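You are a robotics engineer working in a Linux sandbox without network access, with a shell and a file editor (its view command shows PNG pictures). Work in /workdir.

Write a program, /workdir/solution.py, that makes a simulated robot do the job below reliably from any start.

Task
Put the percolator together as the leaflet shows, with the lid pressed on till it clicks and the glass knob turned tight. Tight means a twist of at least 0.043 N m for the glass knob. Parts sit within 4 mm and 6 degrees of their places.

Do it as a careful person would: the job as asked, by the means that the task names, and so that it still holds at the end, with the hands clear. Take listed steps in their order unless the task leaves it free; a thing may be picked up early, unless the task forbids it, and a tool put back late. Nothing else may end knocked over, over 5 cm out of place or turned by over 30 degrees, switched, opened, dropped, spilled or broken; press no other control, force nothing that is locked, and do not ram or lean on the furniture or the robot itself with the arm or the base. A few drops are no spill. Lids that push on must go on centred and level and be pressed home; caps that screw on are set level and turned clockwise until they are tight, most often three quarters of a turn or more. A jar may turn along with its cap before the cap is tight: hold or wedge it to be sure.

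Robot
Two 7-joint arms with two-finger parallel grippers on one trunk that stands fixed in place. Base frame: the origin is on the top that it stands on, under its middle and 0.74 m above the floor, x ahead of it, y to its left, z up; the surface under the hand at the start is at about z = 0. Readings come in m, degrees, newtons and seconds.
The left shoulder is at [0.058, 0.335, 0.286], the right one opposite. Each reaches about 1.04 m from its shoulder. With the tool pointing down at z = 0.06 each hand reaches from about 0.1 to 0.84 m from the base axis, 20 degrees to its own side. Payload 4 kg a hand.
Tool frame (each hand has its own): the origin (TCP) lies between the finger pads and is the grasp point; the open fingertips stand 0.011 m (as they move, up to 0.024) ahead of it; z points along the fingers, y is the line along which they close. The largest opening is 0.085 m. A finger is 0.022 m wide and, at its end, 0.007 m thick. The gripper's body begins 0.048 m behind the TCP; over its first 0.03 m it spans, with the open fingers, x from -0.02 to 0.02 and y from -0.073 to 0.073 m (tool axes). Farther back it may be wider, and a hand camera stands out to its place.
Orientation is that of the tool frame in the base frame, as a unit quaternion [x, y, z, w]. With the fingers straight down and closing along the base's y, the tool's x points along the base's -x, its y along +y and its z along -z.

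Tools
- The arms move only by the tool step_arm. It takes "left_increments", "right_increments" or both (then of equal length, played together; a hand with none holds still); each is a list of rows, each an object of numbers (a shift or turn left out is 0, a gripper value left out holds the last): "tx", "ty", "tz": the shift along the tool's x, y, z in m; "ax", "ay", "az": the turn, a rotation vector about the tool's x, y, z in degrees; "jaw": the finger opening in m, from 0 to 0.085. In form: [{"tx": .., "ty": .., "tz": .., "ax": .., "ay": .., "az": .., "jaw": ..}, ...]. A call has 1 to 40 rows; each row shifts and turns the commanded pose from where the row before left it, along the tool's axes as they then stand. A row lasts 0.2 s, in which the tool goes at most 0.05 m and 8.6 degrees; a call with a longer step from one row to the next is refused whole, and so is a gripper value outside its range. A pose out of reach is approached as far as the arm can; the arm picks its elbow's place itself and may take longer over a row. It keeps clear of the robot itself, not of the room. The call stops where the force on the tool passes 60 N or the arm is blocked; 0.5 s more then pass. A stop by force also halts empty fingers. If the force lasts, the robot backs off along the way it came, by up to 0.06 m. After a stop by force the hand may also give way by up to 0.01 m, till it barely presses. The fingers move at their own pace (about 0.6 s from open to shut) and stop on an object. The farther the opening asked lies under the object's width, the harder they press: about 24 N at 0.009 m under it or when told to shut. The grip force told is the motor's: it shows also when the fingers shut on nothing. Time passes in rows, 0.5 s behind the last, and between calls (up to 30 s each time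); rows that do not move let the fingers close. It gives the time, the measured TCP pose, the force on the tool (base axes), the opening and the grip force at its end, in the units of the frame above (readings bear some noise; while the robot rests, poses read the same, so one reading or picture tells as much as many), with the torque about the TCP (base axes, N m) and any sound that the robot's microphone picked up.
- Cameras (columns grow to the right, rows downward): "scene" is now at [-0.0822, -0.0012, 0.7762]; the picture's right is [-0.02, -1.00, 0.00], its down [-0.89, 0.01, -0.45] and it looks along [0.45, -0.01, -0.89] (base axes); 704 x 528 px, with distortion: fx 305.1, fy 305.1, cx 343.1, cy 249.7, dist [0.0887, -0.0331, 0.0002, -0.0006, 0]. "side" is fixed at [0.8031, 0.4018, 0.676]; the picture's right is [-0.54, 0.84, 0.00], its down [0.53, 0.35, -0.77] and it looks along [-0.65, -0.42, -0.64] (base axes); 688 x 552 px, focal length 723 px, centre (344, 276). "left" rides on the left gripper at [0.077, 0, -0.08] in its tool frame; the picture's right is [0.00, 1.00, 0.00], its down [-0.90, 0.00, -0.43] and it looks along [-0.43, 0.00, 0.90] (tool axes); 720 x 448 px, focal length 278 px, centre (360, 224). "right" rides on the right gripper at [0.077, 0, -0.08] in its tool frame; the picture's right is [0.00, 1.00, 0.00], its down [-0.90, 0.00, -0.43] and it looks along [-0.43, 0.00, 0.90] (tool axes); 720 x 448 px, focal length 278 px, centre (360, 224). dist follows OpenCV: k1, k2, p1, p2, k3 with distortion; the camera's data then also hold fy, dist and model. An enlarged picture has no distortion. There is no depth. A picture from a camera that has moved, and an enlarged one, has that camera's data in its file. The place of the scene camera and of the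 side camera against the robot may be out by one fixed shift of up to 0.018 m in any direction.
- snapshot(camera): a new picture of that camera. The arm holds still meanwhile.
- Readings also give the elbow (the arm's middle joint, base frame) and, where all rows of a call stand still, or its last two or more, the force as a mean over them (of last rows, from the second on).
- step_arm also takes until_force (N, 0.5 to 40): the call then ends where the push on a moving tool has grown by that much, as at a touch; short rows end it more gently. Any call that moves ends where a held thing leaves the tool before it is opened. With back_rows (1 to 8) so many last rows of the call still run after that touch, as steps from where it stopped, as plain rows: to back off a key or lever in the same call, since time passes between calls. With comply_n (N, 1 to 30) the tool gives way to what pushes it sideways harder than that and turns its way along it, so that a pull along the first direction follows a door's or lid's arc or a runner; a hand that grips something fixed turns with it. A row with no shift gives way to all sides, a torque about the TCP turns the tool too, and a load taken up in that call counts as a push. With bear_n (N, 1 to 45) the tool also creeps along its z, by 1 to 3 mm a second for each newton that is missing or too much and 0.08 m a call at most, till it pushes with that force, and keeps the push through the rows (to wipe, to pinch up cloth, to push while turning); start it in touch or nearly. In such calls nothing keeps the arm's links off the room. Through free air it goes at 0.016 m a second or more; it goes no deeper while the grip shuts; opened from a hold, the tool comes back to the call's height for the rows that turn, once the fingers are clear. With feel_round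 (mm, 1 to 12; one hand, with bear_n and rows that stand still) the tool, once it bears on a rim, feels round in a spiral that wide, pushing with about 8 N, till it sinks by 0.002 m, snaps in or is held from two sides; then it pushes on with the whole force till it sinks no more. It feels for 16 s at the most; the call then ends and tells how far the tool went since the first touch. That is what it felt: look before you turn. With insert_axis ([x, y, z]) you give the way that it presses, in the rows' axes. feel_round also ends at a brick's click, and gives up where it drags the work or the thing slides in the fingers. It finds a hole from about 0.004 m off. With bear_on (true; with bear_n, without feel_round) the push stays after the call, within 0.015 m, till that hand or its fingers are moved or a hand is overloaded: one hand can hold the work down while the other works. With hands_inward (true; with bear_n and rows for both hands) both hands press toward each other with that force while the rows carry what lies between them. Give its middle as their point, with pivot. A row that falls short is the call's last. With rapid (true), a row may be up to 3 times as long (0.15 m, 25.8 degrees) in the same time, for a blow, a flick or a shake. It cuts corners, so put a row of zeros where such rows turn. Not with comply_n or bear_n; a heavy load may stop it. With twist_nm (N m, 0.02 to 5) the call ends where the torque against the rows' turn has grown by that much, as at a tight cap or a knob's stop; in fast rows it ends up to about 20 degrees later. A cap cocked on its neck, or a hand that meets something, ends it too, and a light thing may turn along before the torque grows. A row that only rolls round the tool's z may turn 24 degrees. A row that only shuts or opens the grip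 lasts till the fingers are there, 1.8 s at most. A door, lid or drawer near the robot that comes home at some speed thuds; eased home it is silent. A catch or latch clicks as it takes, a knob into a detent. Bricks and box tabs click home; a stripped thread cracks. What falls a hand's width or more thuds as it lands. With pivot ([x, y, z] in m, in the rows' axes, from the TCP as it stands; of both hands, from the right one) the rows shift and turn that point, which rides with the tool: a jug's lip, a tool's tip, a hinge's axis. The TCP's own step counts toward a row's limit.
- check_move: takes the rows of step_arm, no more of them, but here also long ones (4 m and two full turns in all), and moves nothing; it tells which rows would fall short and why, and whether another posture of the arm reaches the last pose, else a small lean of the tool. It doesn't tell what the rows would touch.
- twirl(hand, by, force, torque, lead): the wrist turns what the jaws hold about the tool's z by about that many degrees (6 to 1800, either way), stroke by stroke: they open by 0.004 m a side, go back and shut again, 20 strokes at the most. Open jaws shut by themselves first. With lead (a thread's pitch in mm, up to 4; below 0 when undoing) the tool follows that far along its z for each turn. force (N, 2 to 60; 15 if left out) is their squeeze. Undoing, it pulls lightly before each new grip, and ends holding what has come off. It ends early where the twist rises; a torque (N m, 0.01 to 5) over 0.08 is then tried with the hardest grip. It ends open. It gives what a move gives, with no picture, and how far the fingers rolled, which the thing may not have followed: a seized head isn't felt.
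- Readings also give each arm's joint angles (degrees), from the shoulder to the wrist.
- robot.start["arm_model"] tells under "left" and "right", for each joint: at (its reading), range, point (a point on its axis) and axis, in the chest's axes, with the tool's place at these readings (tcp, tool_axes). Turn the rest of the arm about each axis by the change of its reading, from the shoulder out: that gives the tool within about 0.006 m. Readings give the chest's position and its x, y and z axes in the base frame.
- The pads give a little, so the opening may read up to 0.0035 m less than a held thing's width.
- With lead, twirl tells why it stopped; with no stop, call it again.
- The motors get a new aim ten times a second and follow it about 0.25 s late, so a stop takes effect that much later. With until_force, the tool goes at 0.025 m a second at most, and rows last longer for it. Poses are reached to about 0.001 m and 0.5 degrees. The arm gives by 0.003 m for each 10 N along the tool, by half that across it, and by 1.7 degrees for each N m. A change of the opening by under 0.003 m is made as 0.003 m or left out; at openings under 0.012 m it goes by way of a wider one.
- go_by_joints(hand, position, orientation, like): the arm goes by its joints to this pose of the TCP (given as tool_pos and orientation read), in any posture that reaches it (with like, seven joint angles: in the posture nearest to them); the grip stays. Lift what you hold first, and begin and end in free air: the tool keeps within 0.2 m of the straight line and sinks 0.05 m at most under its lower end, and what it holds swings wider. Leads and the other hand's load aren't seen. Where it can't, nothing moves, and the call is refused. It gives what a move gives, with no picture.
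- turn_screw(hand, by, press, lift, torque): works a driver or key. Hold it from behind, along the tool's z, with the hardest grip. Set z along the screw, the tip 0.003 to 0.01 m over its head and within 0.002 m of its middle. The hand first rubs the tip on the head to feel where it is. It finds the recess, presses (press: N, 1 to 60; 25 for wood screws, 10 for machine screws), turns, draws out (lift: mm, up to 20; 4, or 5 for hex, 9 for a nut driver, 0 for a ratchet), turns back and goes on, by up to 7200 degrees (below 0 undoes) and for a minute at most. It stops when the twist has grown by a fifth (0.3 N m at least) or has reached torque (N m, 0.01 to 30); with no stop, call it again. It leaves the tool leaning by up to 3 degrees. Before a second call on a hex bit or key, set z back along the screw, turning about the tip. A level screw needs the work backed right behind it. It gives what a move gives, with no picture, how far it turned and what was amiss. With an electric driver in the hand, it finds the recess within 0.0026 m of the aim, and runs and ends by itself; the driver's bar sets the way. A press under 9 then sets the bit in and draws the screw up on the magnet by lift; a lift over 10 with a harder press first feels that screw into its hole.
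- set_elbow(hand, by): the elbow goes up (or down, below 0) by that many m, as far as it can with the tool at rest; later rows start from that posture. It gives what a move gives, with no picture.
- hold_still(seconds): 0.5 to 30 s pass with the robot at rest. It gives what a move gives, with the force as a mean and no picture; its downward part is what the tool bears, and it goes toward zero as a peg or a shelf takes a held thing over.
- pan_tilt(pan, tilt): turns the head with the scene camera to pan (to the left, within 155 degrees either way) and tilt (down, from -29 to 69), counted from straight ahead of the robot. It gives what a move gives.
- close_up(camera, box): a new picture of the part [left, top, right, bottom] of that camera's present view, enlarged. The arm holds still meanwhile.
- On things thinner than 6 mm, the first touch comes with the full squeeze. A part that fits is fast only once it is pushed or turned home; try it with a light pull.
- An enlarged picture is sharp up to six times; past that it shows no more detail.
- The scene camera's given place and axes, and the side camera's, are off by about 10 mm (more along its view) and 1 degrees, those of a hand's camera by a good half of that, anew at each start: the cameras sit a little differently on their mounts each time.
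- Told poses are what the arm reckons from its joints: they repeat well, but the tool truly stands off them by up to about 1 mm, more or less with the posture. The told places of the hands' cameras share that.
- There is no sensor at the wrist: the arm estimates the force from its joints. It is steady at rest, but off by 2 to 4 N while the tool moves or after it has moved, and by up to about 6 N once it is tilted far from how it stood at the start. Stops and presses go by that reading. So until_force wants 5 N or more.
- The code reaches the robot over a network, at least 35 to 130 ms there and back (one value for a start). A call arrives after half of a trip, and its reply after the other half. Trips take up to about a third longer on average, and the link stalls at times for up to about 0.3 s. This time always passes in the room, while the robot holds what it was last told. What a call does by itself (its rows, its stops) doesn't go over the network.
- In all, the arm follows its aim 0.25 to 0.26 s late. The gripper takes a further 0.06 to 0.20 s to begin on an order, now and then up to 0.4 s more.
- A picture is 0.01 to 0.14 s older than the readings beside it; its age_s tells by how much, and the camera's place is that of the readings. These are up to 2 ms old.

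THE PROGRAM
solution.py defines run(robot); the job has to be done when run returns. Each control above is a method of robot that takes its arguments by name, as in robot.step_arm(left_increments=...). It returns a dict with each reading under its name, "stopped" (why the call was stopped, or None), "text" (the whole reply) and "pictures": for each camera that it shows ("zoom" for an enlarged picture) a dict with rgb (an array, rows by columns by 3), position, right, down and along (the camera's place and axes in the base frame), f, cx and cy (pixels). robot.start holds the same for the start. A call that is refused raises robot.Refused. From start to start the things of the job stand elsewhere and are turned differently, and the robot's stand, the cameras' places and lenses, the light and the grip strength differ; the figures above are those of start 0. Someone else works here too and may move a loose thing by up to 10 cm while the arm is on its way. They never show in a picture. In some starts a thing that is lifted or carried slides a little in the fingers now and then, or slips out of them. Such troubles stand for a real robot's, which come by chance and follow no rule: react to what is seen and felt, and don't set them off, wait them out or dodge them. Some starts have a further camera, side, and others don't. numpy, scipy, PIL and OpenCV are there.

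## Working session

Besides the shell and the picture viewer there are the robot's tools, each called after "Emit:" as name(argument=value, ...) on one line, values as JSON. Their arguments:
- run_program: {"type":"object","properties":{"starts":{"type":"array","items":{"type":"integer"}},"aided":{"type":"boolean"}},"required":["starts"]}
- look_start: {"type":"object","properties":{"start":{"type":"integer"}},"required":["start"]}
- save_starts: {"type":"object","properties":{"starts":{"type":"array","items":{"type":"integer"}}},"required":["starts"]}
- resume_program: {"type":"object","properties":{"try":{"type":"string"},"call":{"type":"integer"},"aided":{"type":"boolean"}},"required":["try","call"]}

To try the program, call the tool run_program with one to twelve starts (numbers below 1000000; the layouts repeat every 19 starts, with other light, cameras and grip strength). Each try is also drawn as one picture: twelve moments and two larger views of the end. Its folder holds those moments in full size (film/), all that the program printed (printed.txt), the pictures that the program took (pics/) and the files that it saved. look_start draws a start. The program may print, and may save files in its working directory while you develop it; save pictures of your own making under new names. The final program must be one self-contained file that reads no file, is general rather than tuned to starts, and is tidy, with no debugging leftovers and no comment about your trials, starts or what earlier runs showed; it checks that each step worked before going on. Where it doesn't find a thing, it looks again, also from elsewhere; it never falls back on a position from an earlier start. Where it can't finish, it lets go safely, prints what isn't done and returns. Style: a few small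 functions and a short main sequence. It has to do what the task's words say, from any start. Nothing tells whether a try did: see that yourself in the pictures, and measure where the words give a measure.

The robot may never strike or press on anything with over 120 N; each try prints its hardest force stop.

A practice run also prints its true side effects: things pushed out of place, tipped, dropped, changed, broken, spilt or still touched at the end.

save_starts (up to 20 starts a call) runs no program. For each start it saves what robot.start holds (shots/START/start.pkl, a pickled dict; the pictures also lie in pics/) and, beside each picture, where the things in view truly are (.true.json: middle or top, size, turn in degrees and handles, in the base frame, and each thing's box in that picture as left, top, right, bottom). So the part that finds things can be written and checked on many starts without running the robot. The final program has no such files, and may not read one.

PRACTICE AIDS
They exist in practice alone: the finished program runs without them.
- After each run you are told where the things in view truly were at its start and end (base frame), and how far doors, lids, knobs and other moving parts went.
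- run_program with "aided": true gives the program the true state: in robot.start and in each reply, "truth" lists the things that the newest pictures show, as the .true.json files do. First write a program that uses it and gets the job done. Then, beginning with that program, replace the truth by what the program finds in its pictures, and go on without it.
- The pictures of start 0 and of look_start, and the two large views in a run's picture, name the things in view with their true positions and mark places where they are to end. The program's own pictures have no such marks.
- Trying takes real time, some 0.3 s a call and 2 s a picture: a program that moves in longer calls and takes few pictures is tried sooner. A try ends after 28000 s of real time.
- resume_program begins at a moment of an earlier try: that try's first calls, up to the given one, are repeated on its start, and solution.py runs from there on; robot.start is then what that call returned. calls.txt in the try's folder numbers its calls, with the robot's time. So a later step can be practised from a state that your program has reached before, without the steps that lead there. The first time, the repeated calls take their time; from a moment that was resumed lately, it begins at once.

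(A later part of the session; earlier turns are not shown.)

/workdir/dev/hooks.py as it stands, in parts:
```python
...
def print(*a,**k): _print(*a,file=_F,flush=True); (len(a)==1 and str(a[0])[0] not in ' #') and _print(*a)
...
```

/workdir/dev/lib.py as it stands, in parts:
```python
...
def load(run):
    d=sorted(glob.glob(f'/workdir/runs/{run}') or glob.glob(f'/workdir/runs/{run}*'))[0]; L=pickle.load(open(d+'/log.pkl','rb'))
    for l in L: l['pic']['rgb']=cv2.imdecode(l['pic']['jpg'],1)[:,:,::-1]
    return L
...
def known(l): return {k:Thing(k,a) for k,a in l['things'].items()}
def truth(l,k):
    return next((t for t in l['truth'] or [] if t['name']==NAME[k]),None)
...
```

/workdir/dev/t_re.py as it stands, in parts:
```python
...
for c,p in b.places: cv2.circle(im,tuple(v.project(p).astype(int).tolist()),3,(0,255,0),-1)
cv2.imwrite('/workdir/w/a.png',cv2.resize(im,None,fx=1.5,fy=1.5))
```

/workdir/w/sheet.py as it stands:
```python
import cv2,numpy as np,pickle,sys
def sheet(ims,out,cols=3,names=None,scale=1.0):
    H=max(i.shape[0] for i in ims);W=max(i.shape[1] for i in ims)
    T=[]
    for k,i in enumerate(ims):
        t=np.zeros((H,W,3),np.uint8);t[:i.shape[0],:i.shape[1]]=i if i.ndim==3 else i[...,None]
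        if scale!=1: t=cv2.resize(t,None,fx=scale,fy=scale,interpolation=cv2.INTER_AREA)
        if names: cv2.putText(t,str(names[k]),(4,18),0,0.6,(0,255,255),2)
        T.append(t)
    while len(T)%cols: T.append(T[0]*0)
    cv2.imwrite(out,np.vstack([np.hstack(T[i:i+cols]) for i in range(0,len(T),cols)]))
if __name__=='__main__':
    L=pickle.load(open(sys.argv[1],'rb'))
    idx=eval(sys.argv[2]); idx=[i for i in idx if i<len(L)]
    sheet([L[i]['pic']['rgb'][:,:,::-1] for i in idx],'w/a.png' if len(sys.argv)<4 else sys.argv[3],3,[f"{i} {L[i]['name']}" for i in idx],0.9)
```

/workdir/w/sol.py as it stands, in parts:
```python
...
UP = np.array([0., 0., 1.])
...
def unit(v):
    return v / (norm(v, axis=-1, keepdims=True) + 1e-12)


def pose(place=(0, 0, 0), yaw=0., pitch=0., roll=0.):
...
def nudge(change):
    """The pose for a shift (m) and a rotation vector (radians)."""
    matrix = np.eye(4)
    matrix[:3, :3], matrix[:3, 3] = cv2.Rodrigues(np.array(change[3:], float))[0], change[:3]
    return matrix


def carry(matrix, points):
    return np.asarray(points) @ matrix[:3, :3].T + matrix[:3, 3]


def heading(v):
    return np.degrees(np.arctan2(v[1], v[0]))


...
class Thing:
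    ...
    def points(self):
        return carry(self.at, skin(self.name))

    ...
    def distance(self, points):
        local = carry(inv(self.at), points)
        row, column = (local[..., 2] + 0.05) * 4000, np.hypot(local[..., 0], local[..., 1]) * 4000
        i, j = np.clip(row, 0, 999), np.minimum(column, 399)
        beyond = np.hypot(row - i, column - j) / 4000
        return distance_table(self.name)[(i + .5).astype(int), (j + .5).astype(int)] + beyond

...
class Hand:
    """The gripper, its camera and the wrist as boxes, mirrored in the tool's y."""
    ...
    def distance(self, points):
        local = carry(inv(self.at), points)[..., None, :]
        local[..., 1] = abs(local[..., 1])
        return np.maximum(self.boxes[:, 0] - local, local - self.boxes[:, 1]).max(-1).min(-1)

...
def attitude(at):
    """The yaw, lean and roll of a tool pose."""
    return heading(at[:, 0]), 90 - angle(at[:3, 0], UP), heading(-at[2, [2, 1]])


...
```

```bash
cd /workdir; grep -v "^      \(leaflet\|pot\|fittings\|basket\|lid\|filter\|spreader\)" runs/028_start63/dev.txt | cut -c1-200 | awk '/put_in \(.stem/{f=1} f' | grep -v "sight\|check_grip\|follow_pot" | head -150
```

```text
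## put_in ('stem',) call 53 t 98 pic 30
 choose[29] left grasp [-62.0, 0.0, 0.0] goal [534.0, 24.0, 143.0] [-30.0, 0.0, -0.0] into pot band 0
 inspect[31] stem m0.74 [210.3, 66.0, 8.6] t0.2 err[-0.5, -0.1, 0.6] tt0
 choose[31] left grasp [-58.0, -0.0, -0.0] goal [534.0, 24.0, 143.0] [-30.0, 0.0, -0.0] into pot band 0
 grip[32] stem m0.75 [210.5, 65.9, 9.5] t0.3 err[-0.2, -0.2, 1.5] tt0 w 0.0088 off [0.3, -0.0, 0.6]
   [71] NOTE ['heard: thud']
the stem left the fingers
   [72] NOTE ['stopped in row 1 (left hand): the held thing left the tool; the commanded pose is now the ']
the left arm met something
## put_in ('stem',) call 74 t 147 pic 35
 in_place[37] ok rel [-0.5, -0.4, 1.4] ev [0.68, 0.71] stem m0.67 [534.3, 23.4, 5.4] t0.1 err[0.4, -0.6, 1.4] tt0
## put_in ('spring',) call 79 t 156 pic 38
 choose[37] left grasp [-45.0, -0.0, -0.0] goal [535.0, 24.0, 107.0] [30.0, 0.0, -0.0] into pot band 0
 inspect[39] spring m0.70 [361.3, 58.2, 11.8] t0.0 err[0.3, -0.8, 3.6] tt0
 choose[39] left grasp [-45.0, -0.0, -0.0] goal [535.0, 24.0, 107.0] [30.0, 0.0, -0.0] into pot band 0
 grip[40] spring m0.65 [360.8, 58.3, 9.8] t0.0 err[-0.2, -0.7, 1.6] tt0 w 0.014 off [0.8, 0.4, 0.4]
 lower[43] off [-0.0, 0.1, -0.3] foot 73.7 F [0.9, -0.1, 0.3]
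 in_place[46] ok rel [0.1, -0.6, -0.3] ev [0.62, 0.58] spring m0.66 [534.8, 23.1, 47.7] t0.8 err[-0.3, -0.8, -0.4] tt0
## put_in ('basket',) call 108 t 195 pic 47
 choose[46] right grasp [42.0, 0.0, -0.0] goal [535.0, 24.0, 115.0] [60.0, 0.0, -0.0] into pot band 0
 inspect[48] basket m0.81 [308.5, -53.8, 7.9] t0.2 err[-0.6, -0.8, -0.1] tt0
 choose[48] right grasp [53.0, 0.0, -0.0] goal [535.0, 24.0, 115.0] [60.0, 0.0, -0.0] into pot band 0
 grip[49] basket m0.77 [308.5, -54.0, 7.3] t0.3 err[-0.6, -0.9, -0.7] tt0 w 0.0136 off [0.7, 0.7, 1.3]
 lower[52] off [0.2, -0.4, 3.1] foot 67.1 F [0.5, 1.3, 4.4]
 in_place[55] ok rel [0.4, -0.1, 1.3] ev [0.81, 0.88] basket m0.83 [534.8, 24.2, 67.3] t0.1 err[-0.2, 0.2, 1.3] tt0
## put_in ('filter',) call 139 t 237 pic 56
   [142] UNWIND right [-56.4, -2.3, -30.4, 96.9, -1.0, 85.0, 25.9] [-26.7, -2.4, -2.5, 97.3, 0.0, 84.9, 24.0]
 choose[55] left grasp [-75.0, 0.0, 0.0] goal [534.0, 24.0, 126.0] [-120.0, 0.0, -0.0] into pot band 0
 inspect[57] filter m0.88 [192.4, -94.9, 7.2] t0.4 err[-0.6, 0.1, -0.8] tt0
 choose[57] left grasp [-67.0, -0.0, -0.0] goal [534.0, 24.0, 126.0] [-120.0, 0.0, -0.0] into pot band 0
 grip[58] filter m0.86 [192.5, -95.2, 8.6] t0.4 err[-0.5, -0.2, 0.6] tt0 w 0.0212 off [-0.6, -1.1, 0.5]
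 lower[60] off [0.6, 0.2, -1.0] foot 95.0 F [-1.1, 0.0, 1.5]
 in_place[63] ok rel [0.7, -0.7, 1.2] ev [0.87, 0.85] filter m0.83 [535.4, 23.3, 71.2] t0.5 err[0.4, -0.7, 1.2] tt0
## put_in ('spreader',) call 171 t 288 pic 64
 choose[63] right grasp [20.0, 10.0, 0.0] goal [532.0, 23.0, 145.0] [30.0, 10.0, -0.0] into pot band 0
 inspect[65] spreader m0.73 [714.3, -98.1, 8.0] t0.1 err[-0.7, -0.1, -0.0] tt0
 choose[65] right grasp [17.0, 10.0, 0.0] goal [532.0, 22.0, 145.0] [30.0, 10.0, -0.0] into pot band 0
 grip[66] spreader m0.75 [714.3, -98.1, 8.3] t0.0 err[-0.7, -0.1, 0.3] tt0 w 0.018 off [-0.3, 0.7, -0.8]
 lower[69] off [-0.2, 0.3, 2.0] foot 116.0 F [2.6, 0.7, 4.2]
 in_place[72] ok rel [0.4, -0.2, 1.1] ev [0.87, 0.85] spreader m0.91 [534.8, 24.0, 117.1] t0.2 err[-0.2, -0.0, 1.1] tt0
## put_in ('lid',) call 203 t 330 pic 73
 choose[72] right grasp [17.0, 31.0, -1.0] goal [527.0, 20.0, 166.0] [30.0, 30.0, -0.0] into pot band 0
 inspect[74] lid m0.84 [852.5, -68.1, 7.4] t0.3 err[-0.5, -0.0, -0.6] tt0
 choose[74] right grasp [23.0, 30.0, -0.0] goal [527.0, 20.0, 166.0] [30.0, 30.0, -0.0] into pot band 0
 grip[75] lid m0.86 [852.4, -67.9, 8.3] t0.4 err[-0.6, 0.2, 0.3] tt0 w 0.03 off [0.3, 0.1, 0.3]
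 lower[77] off [0.4, 0.2, 2.4] foot 122.5 F [-0.2, 1.7, 3.7]
   [224] NOTE ['heard: snap']
 in_place[80] ok rel [0.5, 0.1, 1.2] ev [0.85, 0.86] lid m0.85 [534.3, 24.2, 123.2] t0.1 err[-0.7, -0.7, 1.2] tt0
## press_lid () call 231 t 368 pic 81
 in_place[83] ok rel [0.5, -0.0, 1.1] ev [0.85, 0.87] lid m0.85 [534.3, 24.1, 123.1] t0.1 err[-0.7, -0.8, 1.1] tt0
 grip[83] lid m0.00 [534.3, 24.2, 122.0] t0.0 err[-0.7, -0.8, 0.0] tt0 w 0.03 off [0.4, -0.1, -0.7]
## put_in ('knob',) call 246 t 392 pic 84
 choose[83] left grasp [-75.0, -0.0, -0.0] goal [534.0, 24.0, 179.0] [-30.0, 0.0, -0.0] into pot band 0
 inspect[85] knob m0.73 [697.5, 170.7, 25.7] t122.0 err[0.3, -0.2, -0.6] tt122
 choose[85] NONE
no hand can take the knob as it lies
## put_in ('knob',) call 255 t 412 pic 86
 survey[112] 
      knob m0.55 [697.6, 169.0, 25.7] t122.0 err[0.3, -2.0, -0.6] tt122
 choose[112] left grasp [-49.0, -2.0, 0.0] goal [247.0, -95.0, 28.0] [-60.0, 30.0, -0.0] righted band 0
 inspect[114] knob m0.72 [696.9, 170.8, 25.2] t122.0 err[-0.4, -0.2, -1.1] tt122
 choose[114] NONE
no hand can take the knob as it lies
## put_in ('knob',) call 298 t 476 pic 115
 survey[141] 
      knob m0.35 [697.4, 169.1, 25.7] t122.0 err[0.1, -1.8, -0.5] tt122
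 choose[141] left grasp [-49.0, -2.0, 0.0] goal [247.0, -95.0, 28.0] [-60.0, 30.0, 0.0] righted band 0
 inspect[143] knob m0.73 [696.9, 170.8, 25.3] t122.0 err[-0.4, -0.2, -0.9] tt122
 choose[143] NONE
no hand can take the knob as it lies
## put_in ('knob',) call 341 t 540 pic 144
the knob is nowhere to be seen
## put_in ('knob',) call 396 t 624 pic 183
 survey[189] 
      knob m0.50 [691.7, 156.6, 29.4] t122.0 err[-1.3, -2.3, 3.1] tt122
 choose[189] NONE
 inspect[191] knob m0.73 [696.8, 170.0, 25.7] t122.0 err[-0.5, -1.0, -0.6] tt122
 choose[191] NONE
no hand can take the knob as it lies
## put_in ('knob',) call 409 t 651 pic 192
 survey[218] 
      knob m0.55 [696.9, 168.7, 25.2] t122.0 err[-0.2, -2.1, -1.1] tt122
 choose[218] left grasp [-48.0, -2.0, 0.0] goal [247.0, -95.0, 28.0] [-60.0, 30.0, -0.0] righted band 0
 inspect[220] knob m0.73 [697.3, 170.5, 25.6] t122.0 err[0.0, -0.5, -0.7] tt122
 choose[220] NONE
no hand can take the knob as it lies
## put_in ('knob',) call 452 t 719 pic 221
 survey[255] 
      knob m0.37 [383.5, 67.8, 28.0] t122.0 err[-335.7, -93.2, 1.7] tt122
 choose[255] left grasp [0.0, 12.0, 0.0] goal [252.0, -53.0, 29.0] [-60.0, -20.0, -0.0] righted band 0
the knob is not where it was seen
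## put_in ('knob',) call 508 t 813 pic 260
the knob is nowhere to be seen
## put_in ('knob',) call 563 t 903 pic 299
 survey[305] 
      knob m0.51 [701.7, 172.4, 36.3] t122.0 err[-9.5, -0.7, 10.1] tt122
 choose[305] left grasp [67.0, 32.0, 0.0] goal [249.0, -49.0, 31.0] [-60.0, -0.0, -0.0] righted band 0
 inspect[307] knob m0.69 [697.5, 170.0, 25.7] t122.0 err[0.2, -1.0, -0.6] tt122
 choose[307] left grasp [-49.0, -2.0, 0.0] goal [247.0, -95.0, 28.0] [-60.0, 30.0, -0.0] righted band 0
 grip[308] knob m0.65 [697.6, 170.1, 26.7] t122.0 err[0.3, -0.9, 0.4] tt122 w 0.0328 off [0.8, 0.9, 0.8]
   [586] NOTE ['stopped in row 7 (left hand): the force on the tool changed by as much as was asked; the c']
 lower[308] off [-0.2, -0.8, 17.3] foot 25.1 F [0.3, -2.1, 0.0]
 choose[308] right grasp [120.0, 50.0, 0.0] goal [538.0, 16.0, 172.0] [-60.0, -40.0, -0.0] into pot band 0
 inspect[310] knob m0.71 [242.7, -87.0, 22.5] t90.0 err[0.3, -1.7, -1.5] tt92
 choose[310] right grasp [119.0, 50.0, 0.0] goal [538.0, 16.0, 172.0] [-60.0, -40.0, -0.0] into pot band 0
 grip[311] knob m0.53 [242.3, -86.4, 25.5] t90.0 err[-0.1, -1.0, 1.5] tt92 w 0.0328 off [-0.1, -0.3, 0.4]
   [611] NOTE ['stopped in row 3 (right hand): the force on the tool changed by as much as was asked; the ']
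 lower[313] off [0.6, -0.1, 4.3] foot 146.3 F [1.7, 1.6, -0.3]
 in_place[316] ok rel [0.6, -0.0, 2.0] ev [0.57, 0.74] knob m0.72 [535.8, 24.3, 146.0] t0.3 err[-0.3, -0.7, 0.6] tt0
## tighten_knob () call 618 t 1007 pic 317
 in_place[319] ok rel [0.8, 0.1, 2.6] ev [0.58, 0.76] knob m0.73 [536.0, 24.7, 146.6] t0.3 err[-0.1, -0.3, 1.2] tt0
 grip[319] knob m0.00 [535.9, 24.7, 144.0] t0.0 err[-0.1, -0.3, -1.4] tt0 w 0.0335 off [-0.0, 0.2, -0.1]
 grip[337] knob m0.00 [535.9, 24.7, 144.0] t0.0 err[-1.1, -0.3, -0.4] tt0 w 0.0335 off [0.6, -0.3, -0.0]
 grip[353] knob m0.00 [535.9, 24.7, 144.0] t0.0 err[-2.1, -1.3, 0.6] tt0 w 0.0332 off [0.4, -0.5, -0.5]
 in_place[366] ok rel [0.5, 0.0, -0.7] ev [0.59, 0.66] knob m0.71 [540.2, 27.7, 143.3] t0.1 err[0.1, -0.3, 0.9] tt0
The percolator is together.
   JOINTS [ -45.  -10.  -65.   22.   -5.  -27.  -90.  -56.  -10.  -65.   34.  -44.
   11. -103.] [ 95.  68.  35. 134.  44.  99. 152.  43.  68.  15. 132.  45.  99. 158.]
calls 716 t 1153.1
```

View /workdir/runs/028_start101/film.png

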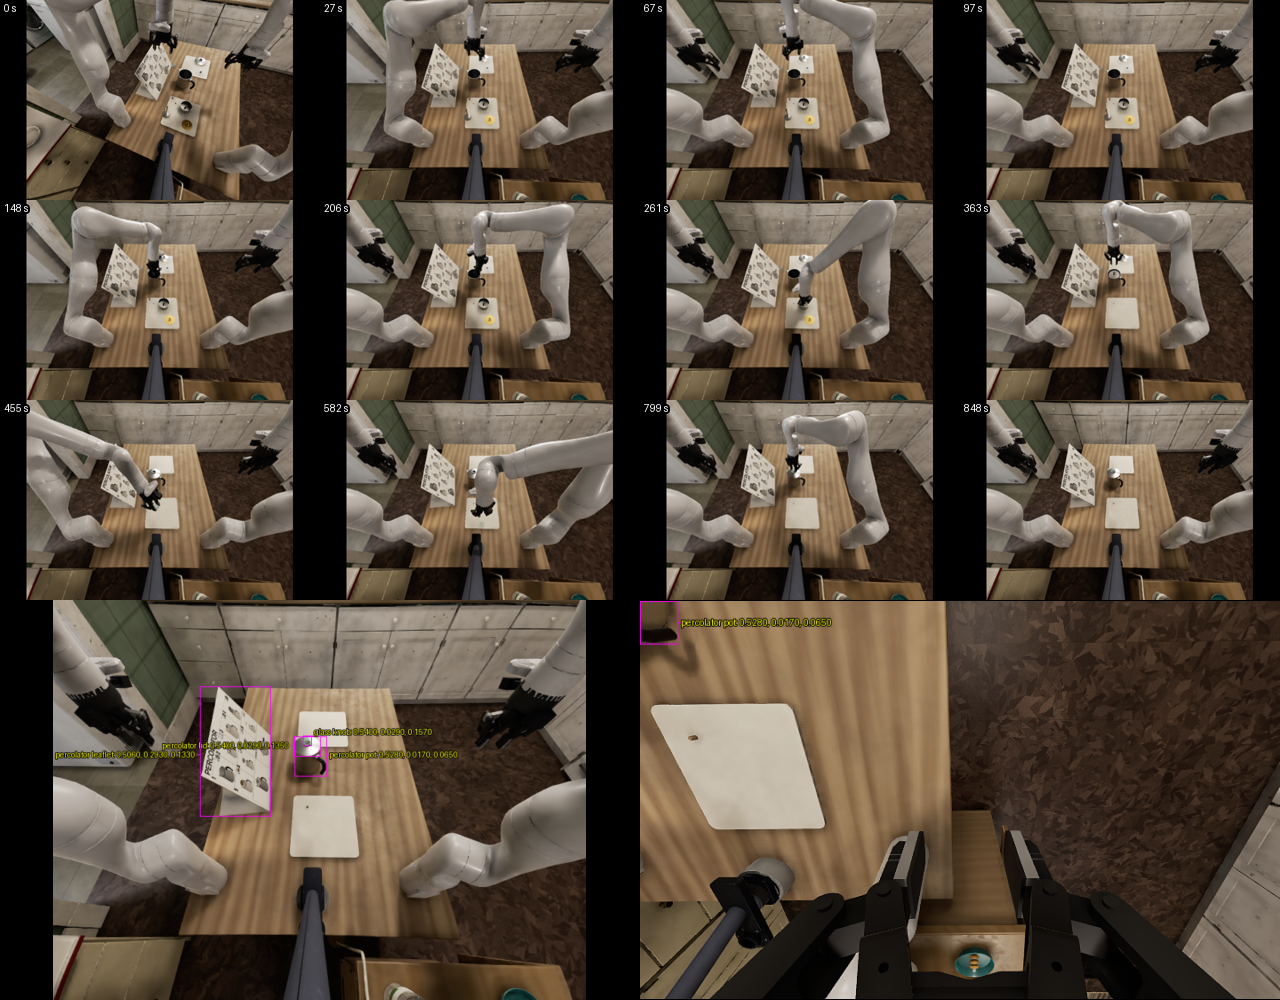

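```bash
cd /workdir/dev; export OMP_NUM_THREADS=1 OPENBLAS_NUM_THREADS=1; grep -v "^      \(leaflet\|pot\|fittings\|basket\|lid\|filter\|spreader\)" ../runs/028_start101/dev.txt | cut -c1-220 | awk '/put_in \(.knob/{f=1} f' | grep -v "check_grip\|follow_pot" | head -70; cat > t_x.py <<'E'
from lib import *
for run in ('028_start101','028_start63','027_start82'):
    L=load(run); last=None
    for i,l in enumerate(L):
        t=truth(l,'leaflet')
        if t and (t['centre'],t['yaw'])!=last: last=(t['centre'],t['yaw']); print(run,i,l['call'],l['cam'],l['name'],last)
E
python3 t_x.py
```

```text
## put_in ('knob',) call 280 t 425 pic 92
 choose[91] left grasp [-68.0, 0.0, -0.0] goal [200.0, -0.0, 31.0] [-60.0, 0.0, -0.0] aside band 1
 inspect[93] knob m0.69 [697.6, 171.5, 26.1] t122.0 err[0.4, 0.7, -0.1] tt122
 choose[93] left grasp [-48.0, -2.0, 0.0] goal [203.0, 5.0, 28.0] [-120.0, 30.0, 0.0] righted band 0
 grip[94] knob m0.67 [697.6, 171.5, 26.0] t122.0 err[0.3, 0.6, -0.3] tt122 w 0.0328 off [0.3, -0.1, 1.2]
   [299] NOTE ['stopped in row 7 (left hand): the force on the tool changed by as much as was asked; the c']
 lower[94] off [0.3, -0.8, 16.5] foot 23.8 F [-0.9, 0.5, 2.8]
 choose[94] left grasp [-120.0, -30.0, 0.0] goal [210.0, 6.0, 24.0] [-150.0, 60.0, -0.0] righted band 0
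 inspect[96] knob m0.74 [211.1, 16.0, 21.2] t90.0 err[1.1, 1.6, -2.8] tt92
 choose[96] left grasp [-121.0, -30.0, -0.0] goal [210.0, 6.0, 24.0] [-150.0, 60.0, -0.0] righted band 0
 grip[97] knob m0.60 [210.7, 15.2, 23.8] t90.0 err[0.6, 0.9, -0.2] tt92 w 0.0328 off [-0.2, 0.1, -0.5]
   [318] NOTE ['stopped in row 7 (left hand): the force on the tool changed by as much as was asked; the c']
 lower[97] off [-0.2, -0.4, 16.2] foot 8.2 F [-0.7, -2.1, 1.1]
   [323] UNWIND left [-136.5, 1.5, -111.0, 95.9, 1.4, 85.1, 25.3] [-134.3, 2.2, -109.8, 95.8, 2.1, 85.2, 24.3]
 choose[97] right grasp [63.0, 0.0, -0.0] goal [533.0, 26.0, 179.0] [30.0, 0.0, -0.0] into pot band 0
   [325] UNWIND left [-134.3, 2.2, -109.8, 95.8, 2.1, 85.2, 24.3] [-135.7, 2.3, -111.4, 95.7, 2.4, 85.3, 24.1]
 inspect[99] knob m0.64 [153.1, -36.8, 37.4] t180.0 err[-1.9, -0.8, -2.2] tt180
   [329] UNWIND left [-135.7, 2.3, -111.4, 95.7, 2.4, 85.2, 24.1] [-135.5, 2.4, -111.3, 95.9, 2.5, 85.1, 24.0]
   CHECK right hand would fall short: row 27, 28 (row 27: the arm would meet the robot's body; short by 0.025 m and 0.0 degrees; another posture of the arm reaches the last pose)
   [331] UNWIND left [-135.5, 2.4, -111.3, 95.9, 2.5, 85.1, 24.0] [-29.4, -2.4, -4.9, 97.3, -0.1, 85.0, 24.4]
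 choose[99] right grasp [30.0, -30.0, -0.0] goal [206.0, -11.0, 24.0] [120.0, 60.0, -0.0] righted band 0
 inspect[101] knob m0.61 [153.7, -36.1, 36.9] t180.0 err[-1.3, -0.1, -2.7] tt180
 choose[101] right grasp [30.0, -30.0, -0.0] goal [206.0, -11.0, 24.0] [120.0, 60.0, -0.0] righted band 0
 grip[102] knob m0.66 [154.4, -35.6, 40.0] t180.0 err[-0.6, 0.4, 0.4] tt180 w 0.0328 off [0.9, 0.5, -0.0]
   [347] NOTE ['stopped in row 7 (right hand): the force on the tool changed by as much as was asked; the ']
 lower[102] off [0.2, -0.1, 17.6] foot 25.0 F [3.0, -2.1, 0.9]
 choose[102] right grasp [121.0, -30.0, 0.0] goal [588.0, -200.0, 24.0] [0.0, 60.0, -0.0] righted band 0
 inspect[104] knob m0.69 [208.2, -16.9, 21.0] t90.0 err[-0.5, -1.3, -3.0] tt92
 choose[104] right grasp [120.0, -30.0, -0.0] goal [588.0, -200.0, 24.0] [0.0, 60.0, -0.0] righted band 0
 grip[105] knob m0.61 [207.6, -15.6, 25.5] t90.0 err[-1.0, -0.0, 1.5] tt92 w 0.0328 off [-0.3, 0.3, 0.1]
   [366] NOTE ['stopped in row 8 (right hand): the force on the tool changed by as much as was asked; the ']
 lower[105] off [0.8, -0.8, 13.7] foot 5.4 F [0.3, 0.1, 1.2]
 choose[105] right grasp [16.0, 0.0, -0.0] goal [533.0, 26.0, 179.0] [30.0, 0.0, -0.0] into pot band 0
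 inspect[107] knob m0.82 [600.6, -199.4, -0.7] t0.0 err[0.6, 1.6, -1.1] tt0
 choose[107] right grasp [15.0, -0.0, 0.0] goal [533.0, 26.0, 179.0] [30.0, 0.0, -0.0] into pot band 0
 grip[108] knob m0.78 [600.9, -199.7, 0.5] t0.0 err[0.9, 1.3, 0.1] tt0 w 0.0335 off [0.4, -0.4, 0.1]
 sight[110] [534.8, 26.8, 150.0] rel pot [0.0, 0.0] m0.88 err[0.1, 1.6, -0.5] tt0
 lower[110] off [0.8, -0.3, 2.7] foot 144.7 F [-1.5, -0.8, 5.6]
   [395] SHORT right  arm can: row 11 (row 11: joint 6, 7 at its end (1 is at the shoulder); short by 0.001 m and 4.0 degrees)
   [396] SHORT right  arm can: row 1 (row 1: joint 6, 7 at its end (1 is at the shoulder); short by 0.002 m and 4.0 degrees)
   [397] SHORT right  arm can: row 1 (row 1: joint 6, 7 at its end (1 is at the shoulder); short by 0.002 m and 4.0 degrees)
the right arm fell short
   [398] SHORT right  arm can: row 1 (row 1: joint 6, 7 at its end (1 is at the shoulder); short by 0.024 m and 0.0 degrees)
   [399] SHORT right  arm can: row 1 (row 1: joint 6, 7 at its end (1 is at the shoulder); short by 0.021 m and 0.0 degrees)
   [400] SHORT right  arm can: row 1 (row 1: joint 6, 7 at its end (1 is at the shoulder); short by 0.018 m and 0.0 degrees)
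   [401] SHORT right  arm can: row 1 (row 1: joint 6, 7 at its end (1 is at the shoulder); short by 0.021 m and 0.0 degrees)
   [402] SHORT right  arm can: row 1 (row 1: joint 6, 7 at its end (1 is at the shoulder); short by 0.019 m and 0.0 degrees)
   [403] SHORT right  arm can: row 1 (row 1: joint 6, 7 at its end (1 is at the shoulder); short by 0.032 m and 1.0 degrees)
the right arm fell short
   [404] SHORT right  arm can: row 1 (row 1: joint 6, 7 at its end (1 is at the shoulder); short by 0.01 m and 0.0 degrees)
   [405] SHORT right  arm can: row 1 (row 1: joint 6, 7 at its end (1 is at the shoulder); short by 0.008 m and 1.0 degrees)
   [406] SHORT right  arm can: row 1 (row 1: joint 6, 7 at its end (1 is at the shoulder); short by 0.006 m and 1.0 degrees)
   [408] UNWIND right [-81.1, 46.2, -121.8, 96.3, -139.9, -107.6, 143.3] [-31.0, -2.2, -6.6, 97.1, -0.2, 85.0, 24.7]
## put_in ('knob',) call 408 t 702 pic 113
 in_place[115] ok rel [0.5, -0.4, 1.7] ev [0.63, 0.72] knob m0.75 [535.3, 26.2, 145.7] t0.4 err[-0.7, 0.1, 1.3] tt0
## tighten_knob () call 413 t 710 pic 116
 in_place[118] ok rel [0.3, -0.2, 1.5] ev [0.6, 0.7] knob m0.74 [535.2, 26.5, 145.5] t0.4 err[-0.8, 0.4, 1.1] tt0
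 grip[118] knob m0.00 [535.2, 26.4, 144.0] t0.0 err[-0.8, 0.4, -0.4] tt0 w 0.0333 off [0.2, -0.5, 0.8]
 grip[136] knob m0.00 [535.2, 26.4, 144.0] t0.0 err[-1.8, -0.6, 0.6] tt0 w 0.0328 off [-0.2, 0.4, -0.0]
 grip[152] knob m0.00 [535.2, 26.4, 144.0] t0.0 err[-2.8, -1.6, 2.6] tt0 w 0.0333 off [0.3, -0.7, 0.4]
 in_place[165] ok rel [0.5, -0.1, -1.5] ev [0.67, 0.73] knob m0.76 [539.6, 29.7, 142.5] t0.4 err[-0.4, 0.6, 1.1] tt0
The percolator is together.
   JOINTS [-136.   -2. -111.   22.   -1.   -0.  -94.  -81.   -3. -122.   34. -141.
 -118. -110.] [ 60.  88.   1. 135.  50. 100. 153.  71.  77.   8. 134.  47.  98. 176.]
calls 512 t 848.3
028_start101 0 2 scene prepare ([0.504, 0.269, 0.133], 1.0)
028_start101 95 305 left inspect ([0.499, 0.269, 0.133], 0.0)
028_start101 98 327 right inspect ([0.506, 0.293, 0.133], 6.0)
028_start63 0 2 scene prepare ([0.504, 0.269, 0.133], 1.0)
028_start63 309 593 right inspect ([0.501, 0.269, 0.133], 0.0)
027_start82 0 2 scene prepare ([0.504, 0.268, 0.133], 1.0)
027_start82 105 312 right inspect ([0.499, 0.269, 0.133], 0.0)
```

```bash
cd /workdir/dev; export OMP_NUM_THREADS=1 OPENBLAS_NUM_THREADS=1; cat > fk.py <<'E'
from lib import *
ST=pickle.load(open('/workdir/shots/0/start.pkl','rb')); AM=ST['arm_model']
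def fk(h,q):
    m=AM[h]; T=np.eye(4); P=[]
    for j,a in zip(m['joints'],q):
        p=np.array(j['point']); P.append(carry(T,p))
        T=T@pose(p)@nudge([0,0,0,*(np.array(j['axis'])*np.radians(a-j['at']))])@pose(-p)
    t=pose(m['tcp']); t[:3,:3]=np.array(m['tool_axes']).T
    c=np.array(ST['chest position']); return np.array(P)+c, pose(c)@T@t
E
cat > t_x.py <<'E'
from fk import *
print(AM['left'].keys() if isinstance(AM['left'],dict) else AM['left'])
J=np.load('/workdir/runs/028_start101/joints.npy'); L=load('028_start101'); lf=known(L[94])['leaflet'].points(); last=None
for i,q in enumerate(J):
    P,t=fk('left',q[:7])
    if 260<i<320 and (last is None or abs(q[:7]-last).max()>1):
        seg=lambda a,b:KDTree(lf).query(np.linspace(a,b,30))[0].min()
        print(i,q[:7].round(),'elbow',P[3].round(2),'wrist',P[5].round(2),'tcp',t[:3,3].round(2),np.round(attitude(t)),'upper %.3f fore %.3f hand %.3f'%(seg(P[1],P[3]),seg(P[3],P[5]),Hand(t,.05).distance(lf).min()))
    last=q[:7]
E
python3 t_x.py
```

```text
dict_keys(['at', 'range', 'point', 'axis', 'slides', 'tcp', 'tool_axes'])Traceback (most recent call last):
  File "/workdir/dev/t_x.py", line 5, in <module>
    P,t=fk('left',q[:7])
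        ~~^^^^^^^^^^^^^^
  File "/workdir/dev/fk.py", line 5, in fk
    for j,a in zip(m['joints'],q):
                   ~^^^^^^^^^^
KeyError: 'joints'
```

```bash
cd /workdir/dev; export OMP_NUM_THREADS=1 OPENBLAS_NUM_THREADS=1; cat > fk.py <<'E'
from lib import *
ST=pickle.load(open('/workdir/shots/0/start.pkl','rb')); AM=ST['arm_model']
def fk(h,q):
    m=AM[h]; T=np.eye(4); P=[]
    for p,ax,at,a in zip(np.array(m['point']),np.array(m['axis']),m['at'],q):
        P.append(carry(T,p))
        T=T@pose(p)@nudge([0,0,0,*(ax*np.radians(a-at))])@pose(-p)
    t=pose(m['tcp']); t[:3,:3]=np.array(m['tool_axes']).T
    c=np.array(ST['chest position']); return np.array(P)+c, pose(c)@T@t
E
python3 t_x.py | tail -32
```

```text
dict_keys(['at', 'range', 'point', 'axis', 'slides', 'tcp', 'tool_axes'])
```

```bash
cd /workdir/dev; export OMP_NUM_THREADS=1 OPENBLAS_NUM_THREADS=1; sed -i 's/260<i<320/225<i<330/' t_x.py; python3 t_x.py | cut -c1-200| tail -40; python3 -c "
import numpy as np; print(np.load('/workdir/runs/028_start101/joints.npy').shape)"
```

```text
dict_keys(['at', 'range', 'point', 'axis', 'slides', 'tcp', 'tool_axes'])
(315, 14)
```

```bash
cd /workdir/dev; export OMP_NUM_THREADS=1 OPENBLAS_NUM_THREADS=1; sed -i 's/225<i<330/168<i<215/' t_x.py; python3 t_x.py | cut -c1-200| tail -40
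```

```text
dict_keys(['at', 'range', 'point', 'axis', 'slides', 'tcp', 'tool_axes'])
173 [ -2.  51. -41.  36.  24.  92.  46.] elbow [0.39 0.35 0.55] wrist [0.67 0.24 0.6 ] tcp [0.69 0.19 0.3 ] [-68.  10.  -0.] upper 0.161 fore 0.284 hand 0.080
174 [ -6.  53. -42.  50.  25.  79.  44.] elbow [0.39 0.37 0.54] wrist [0.67 0.24 0.53] tcp [0.69 0.19 0.22] [-68.  10.   0.] upper 0.159 fore 0.266 hand 0.045
176 [ 10.  63. -31.  22.  28. 100.  27.] elbow [0.43 0.27 0.48] wrist [0.72 0.15 0.53] tcp [0.71 0.16 0.22] [-48.  -2.  -0.] upper 0.125 fore 0.219 hand 0.055
177 [  7.  66. -29.  42.  28.  78.  22.] elbow [0.44 0.29 0.46] wrist [0.72 0.15 0.39] tcp [0.71 0.16 0.08] [-48.  -2.   0.] upper 0.110 fore 0.182 hand 0.011
178 [  6.  68. -31.  43.  31.  76.  20.] elbow [0.45 0.3  0.44] wrist [0.71 0.15 0.36] tcp [0.71 0.16 0.05] [-48.  -2.  -0.] upper 0.103 fore 0.164 hand 0.007
179 [  6.  70. -31.  44.  31.  74.  21.] elbow [0.45 0.3  0.43] wrist [0.71 0.15 0.34] tcp [0.71 0.16 0.03] [-49.  -2.  -0.] upper 0.098 fore 0.153 hand 0.005
181 [ 10.  63. -30.  22.  27. 100.  28.] elbow [0.43 0.27 0.48] wrist [0.72 0.15 0.53] tcp [0.71 0.16 0.22] [-49.  -2.  -0.] upper 0.125 fore 0.220 hand 0.053
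182 [-19.  32. -83. 124.  10.  37.  54.] elbow [0.26 0.41 0.65] wrist [0.28 0.14 0.49] tcp [0.2  0.01 0.22] [-120.   30.    0.] upper 0.214 fore 0.281 hand 0.195
183 [  7.  45. -47. 134.  25.   5.  53.] elbow [0.35 0.3  0.59] wrist [0.28 0.14 0.33] tcp [0.2  0.   0.06] [-120.   30.   -0.] upper 0.177 fore 0.188 hand 0.123
184 [ 11.  47. -42. 135.  26.   1.  54.] elbow [0.36 0.28 0.57] wrist [0.28 0.14 0.31] tcp [0.2  0.   0.04] [-120.   30.    0.] upper 0.172 fore 0.180 hand 0.113
186 [-16.  34. -80. 125.  13.  33.  53.] elbow [0.28 0.4  0.64] wrist [0.28 0.14 0.47] tcp [0.2 0.  0.2] [-120.   30.    0.] upper 0.209 fore 0.267 hand 0.186
187 [-19.  33. -84. 123.  11.  37.  53.] elbow [0.27 0.41 0.64] wrist [0.28 0.14 0.49] tcp [0.2  0.   0.22] [-120.   30.   -0.] upper 0.212 fore 0.281 hand 0.196
188 [ 24.  24. -60. 107.  23.  63.  28.] elbow [0.22 0.27 0.67] wrist [ 0.2  -0.01  0.53] tcp [ 0.2  -0.01  0.22] [-121.   -0.   -0.] upper 0.219 fore 0.393 hand 0.197
190 [ 55.  37. -46.  92.  35.  93.  12.] elbow [0.21 0.13 0.62] wrist [ 0.12 -0.14  0.49] tcp [ 0.2  -0.    0.22] [-121.  -30.    0.] upper 0.217 fore 0.412 hand 0.183
191 [ 58.  50. -40. 100.  44.  77.   2.] elbow [0.24 0.06 0.56] wrist [ 0.12 -0.14  0.35] tcp [ 0.2  -0.    0.08] [-121.  -30.   -0.] upper 0.210 fore 0.393 hand 0.135
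192 [ 59.  52. -39. 100.  46.  74.   0.] elbow [0.24 0.05 0.55] wrist [ 0.12 -0.14  0.32] tcp [ 0.2  -0.01  0.06] [-121.  -30.    0.] upper 0.209 fore 0.392 hand 0.145
193 [ 60.  54. -38. 101.  47.  72.  -2.] elbow [0.24 0.04 0.53] wrist [ 0.12 -0.14  0.3 ] tcp [ 0.2  -0.01  0.03] [-121.  -30.    0.] upper 0.209 fore 0.390 hand 0.148
195 [ 55.  37. -46.  92.  36.  93.  12.] elbow [0.21 0.13 0.63] wrist [ 0.12 -0.14  0.49] tcp [ 0.2  -0.01  0.22] [-121.  -30.    0.] upper 0.217 fore 0.413 hand 0.183
196 [-16.  70. -84. 108.  11.  59.  86.] elbow [0.44 0.45 0.43] wrist [0.44 0.14 0.38] tcp [0.21 0.01 0.22] [-149.   60.   -0.] upper 0.120 fore 0.138 hand 0.099
197 [-13.  86. -68. 108.  24.  50.  95.] elbow [0.47 0.43 0.32] wrist [0.44 0.14 0.21] tcp [0.21 0.01 0.05] [-150.   60.   -0.] upper 0.072 fore 0.009 hand 0.041
198 [-12.  88. -66. 107.  26.  49.  96.] elbow [0.47 0.43 0.31] wrist [0.44 0.14 0.19] tcp [0.21 0.01 0.03] [-151.   60.    0.] upper 0.067 fore 0.003 hand 0.034
200 [-16.  72. -81. 108.  12.  58.  88.] elbow [0.44 0.45 0.42] wrist [0.44 0.14 0.36] tcp [0.21 0.01 0.2 ] [-150.   60.    0.] upper 0.115 fore 0.123 hand 0.090
201 [-17.  63. -90. 103.   4.  66.  83.] elbow [0.41 0.45 0.48] wrist [0.44 0.14 0.46] tcp [0.21 0.01 0.3 ] [-150.   60.    0.] upper 0.142 fore 0.200 hand 0.136
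202 [-136.    2. -111.   96.    1.   85.   25.] elbow [0.05 0.32 0.71] wrist [0.33 0.45 0.68] tcp [0.33 0.45 0.37] [ 0. -0. -0.] upper 0.236 fore 0.427 hand 0.086
203 [-134.    2. -110.   96.    2.   85.   24.] elbow [0.04 0.33 0.71] wrist [0.33 0.45 0.68] tcp [0.33 0.45 0.37] [-0. -0. -0.] upper 0.236 fore 0.428 hand 0.088
204 [-136.    2. -111.   96.    2.   85.   24.] elbow [0.04 0.33 0.71] wrist [0.33 0.45 0.68] tcp [0.33 0.45 0.37] [-0. -0.  0.] upper 0.236 fore 0.429 hand 0.088
207 [-29.  -2.  -5.  97.  -0.  85.  24.] elbow [0.04 0.33 0.71] wrist [0.33 0.45 0.68] tcp [0.33 0.45 0.37] [0. 0. 0.] upper 0.235 fore 0.428 hand 0.088
```

```bash
cd /workdir/dev; export OMP_NUM_THREADS=1 OPENBLAS_NUM_THREADS=1; cat > t_x.py <<'E'
from fk import *
R=[]
for f in sorted(glob.glob('/workdir/runs/02[2-8]*/joints.npy')):
    J=np.load(f)
    for k,(h,s) in enumerate((('left',1),('right',-1))):
        last=None
        for q in J[:,7*k:7*k+7]:
            if last is None or abs(q-last).max()>3:
                P,t=fk(h,q); last=q; m=np.array([1,s,1]); sh=np.array([.058,.335,.286]); e=P[3]*m-sh; w=P[5]*m-sh
                u=unit(w); up=unit(UP-u*u[2]); side=np.cross(up,u)
                R.append([*w,np.degrees(np.arctan2(e@side,e@up)),*e,norm(w),q[5],*(t[:3,2]*m)])
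R=np.array(R); np.save('/workdir/w/swivel.npy',R); print(R.shape)
im=np.full((700,1500,3),255,np.uint8)
for r in R:
    c=cv2.applyColorMap(np.uint8([[np.clip((r[7]-.27)/.44*255,0,255)]]),cv2.COLORMAP_JET)[0,0].tolist()
    cv2.circle(im,(int(300+r[2]*1000),int(550-r[3]*4)),2,c,-1)
    if r[2]<0.08: cv2.circle(im,(int(1200+heading(r)*3),int(550-r[3]*4)),2,c,-1)
for a in range(-30,121,30): cv2.line(im,(0,550-4*a),(1500,550-4*a),(180,180,180)); cv2.putText(im,str(a),(0,550-4*a),0,.5,(0,0,0))
for z in np.arange(-.2,.5,.1): cv2.line(im,(int(300+z*1000),0),(int(300+z*1000),700),(180,180,180)); cv2.putText(im,'%.1f'%z,(int(300+z*1000),690),0,.5,(0,0,0))
for z in range(-90,91,30): cv2.line(im,(int(1200+z*3),0),(int(1200+z*3),700),(180,180,180)); cv2.putText(im,str(z),(int(1200+z*3),690),0,.5,(0,0,0))
cv2.imwrite('/workdir/w/a.png',im)
E
python3 t_x.py
```

```text
(10076, 12)
```

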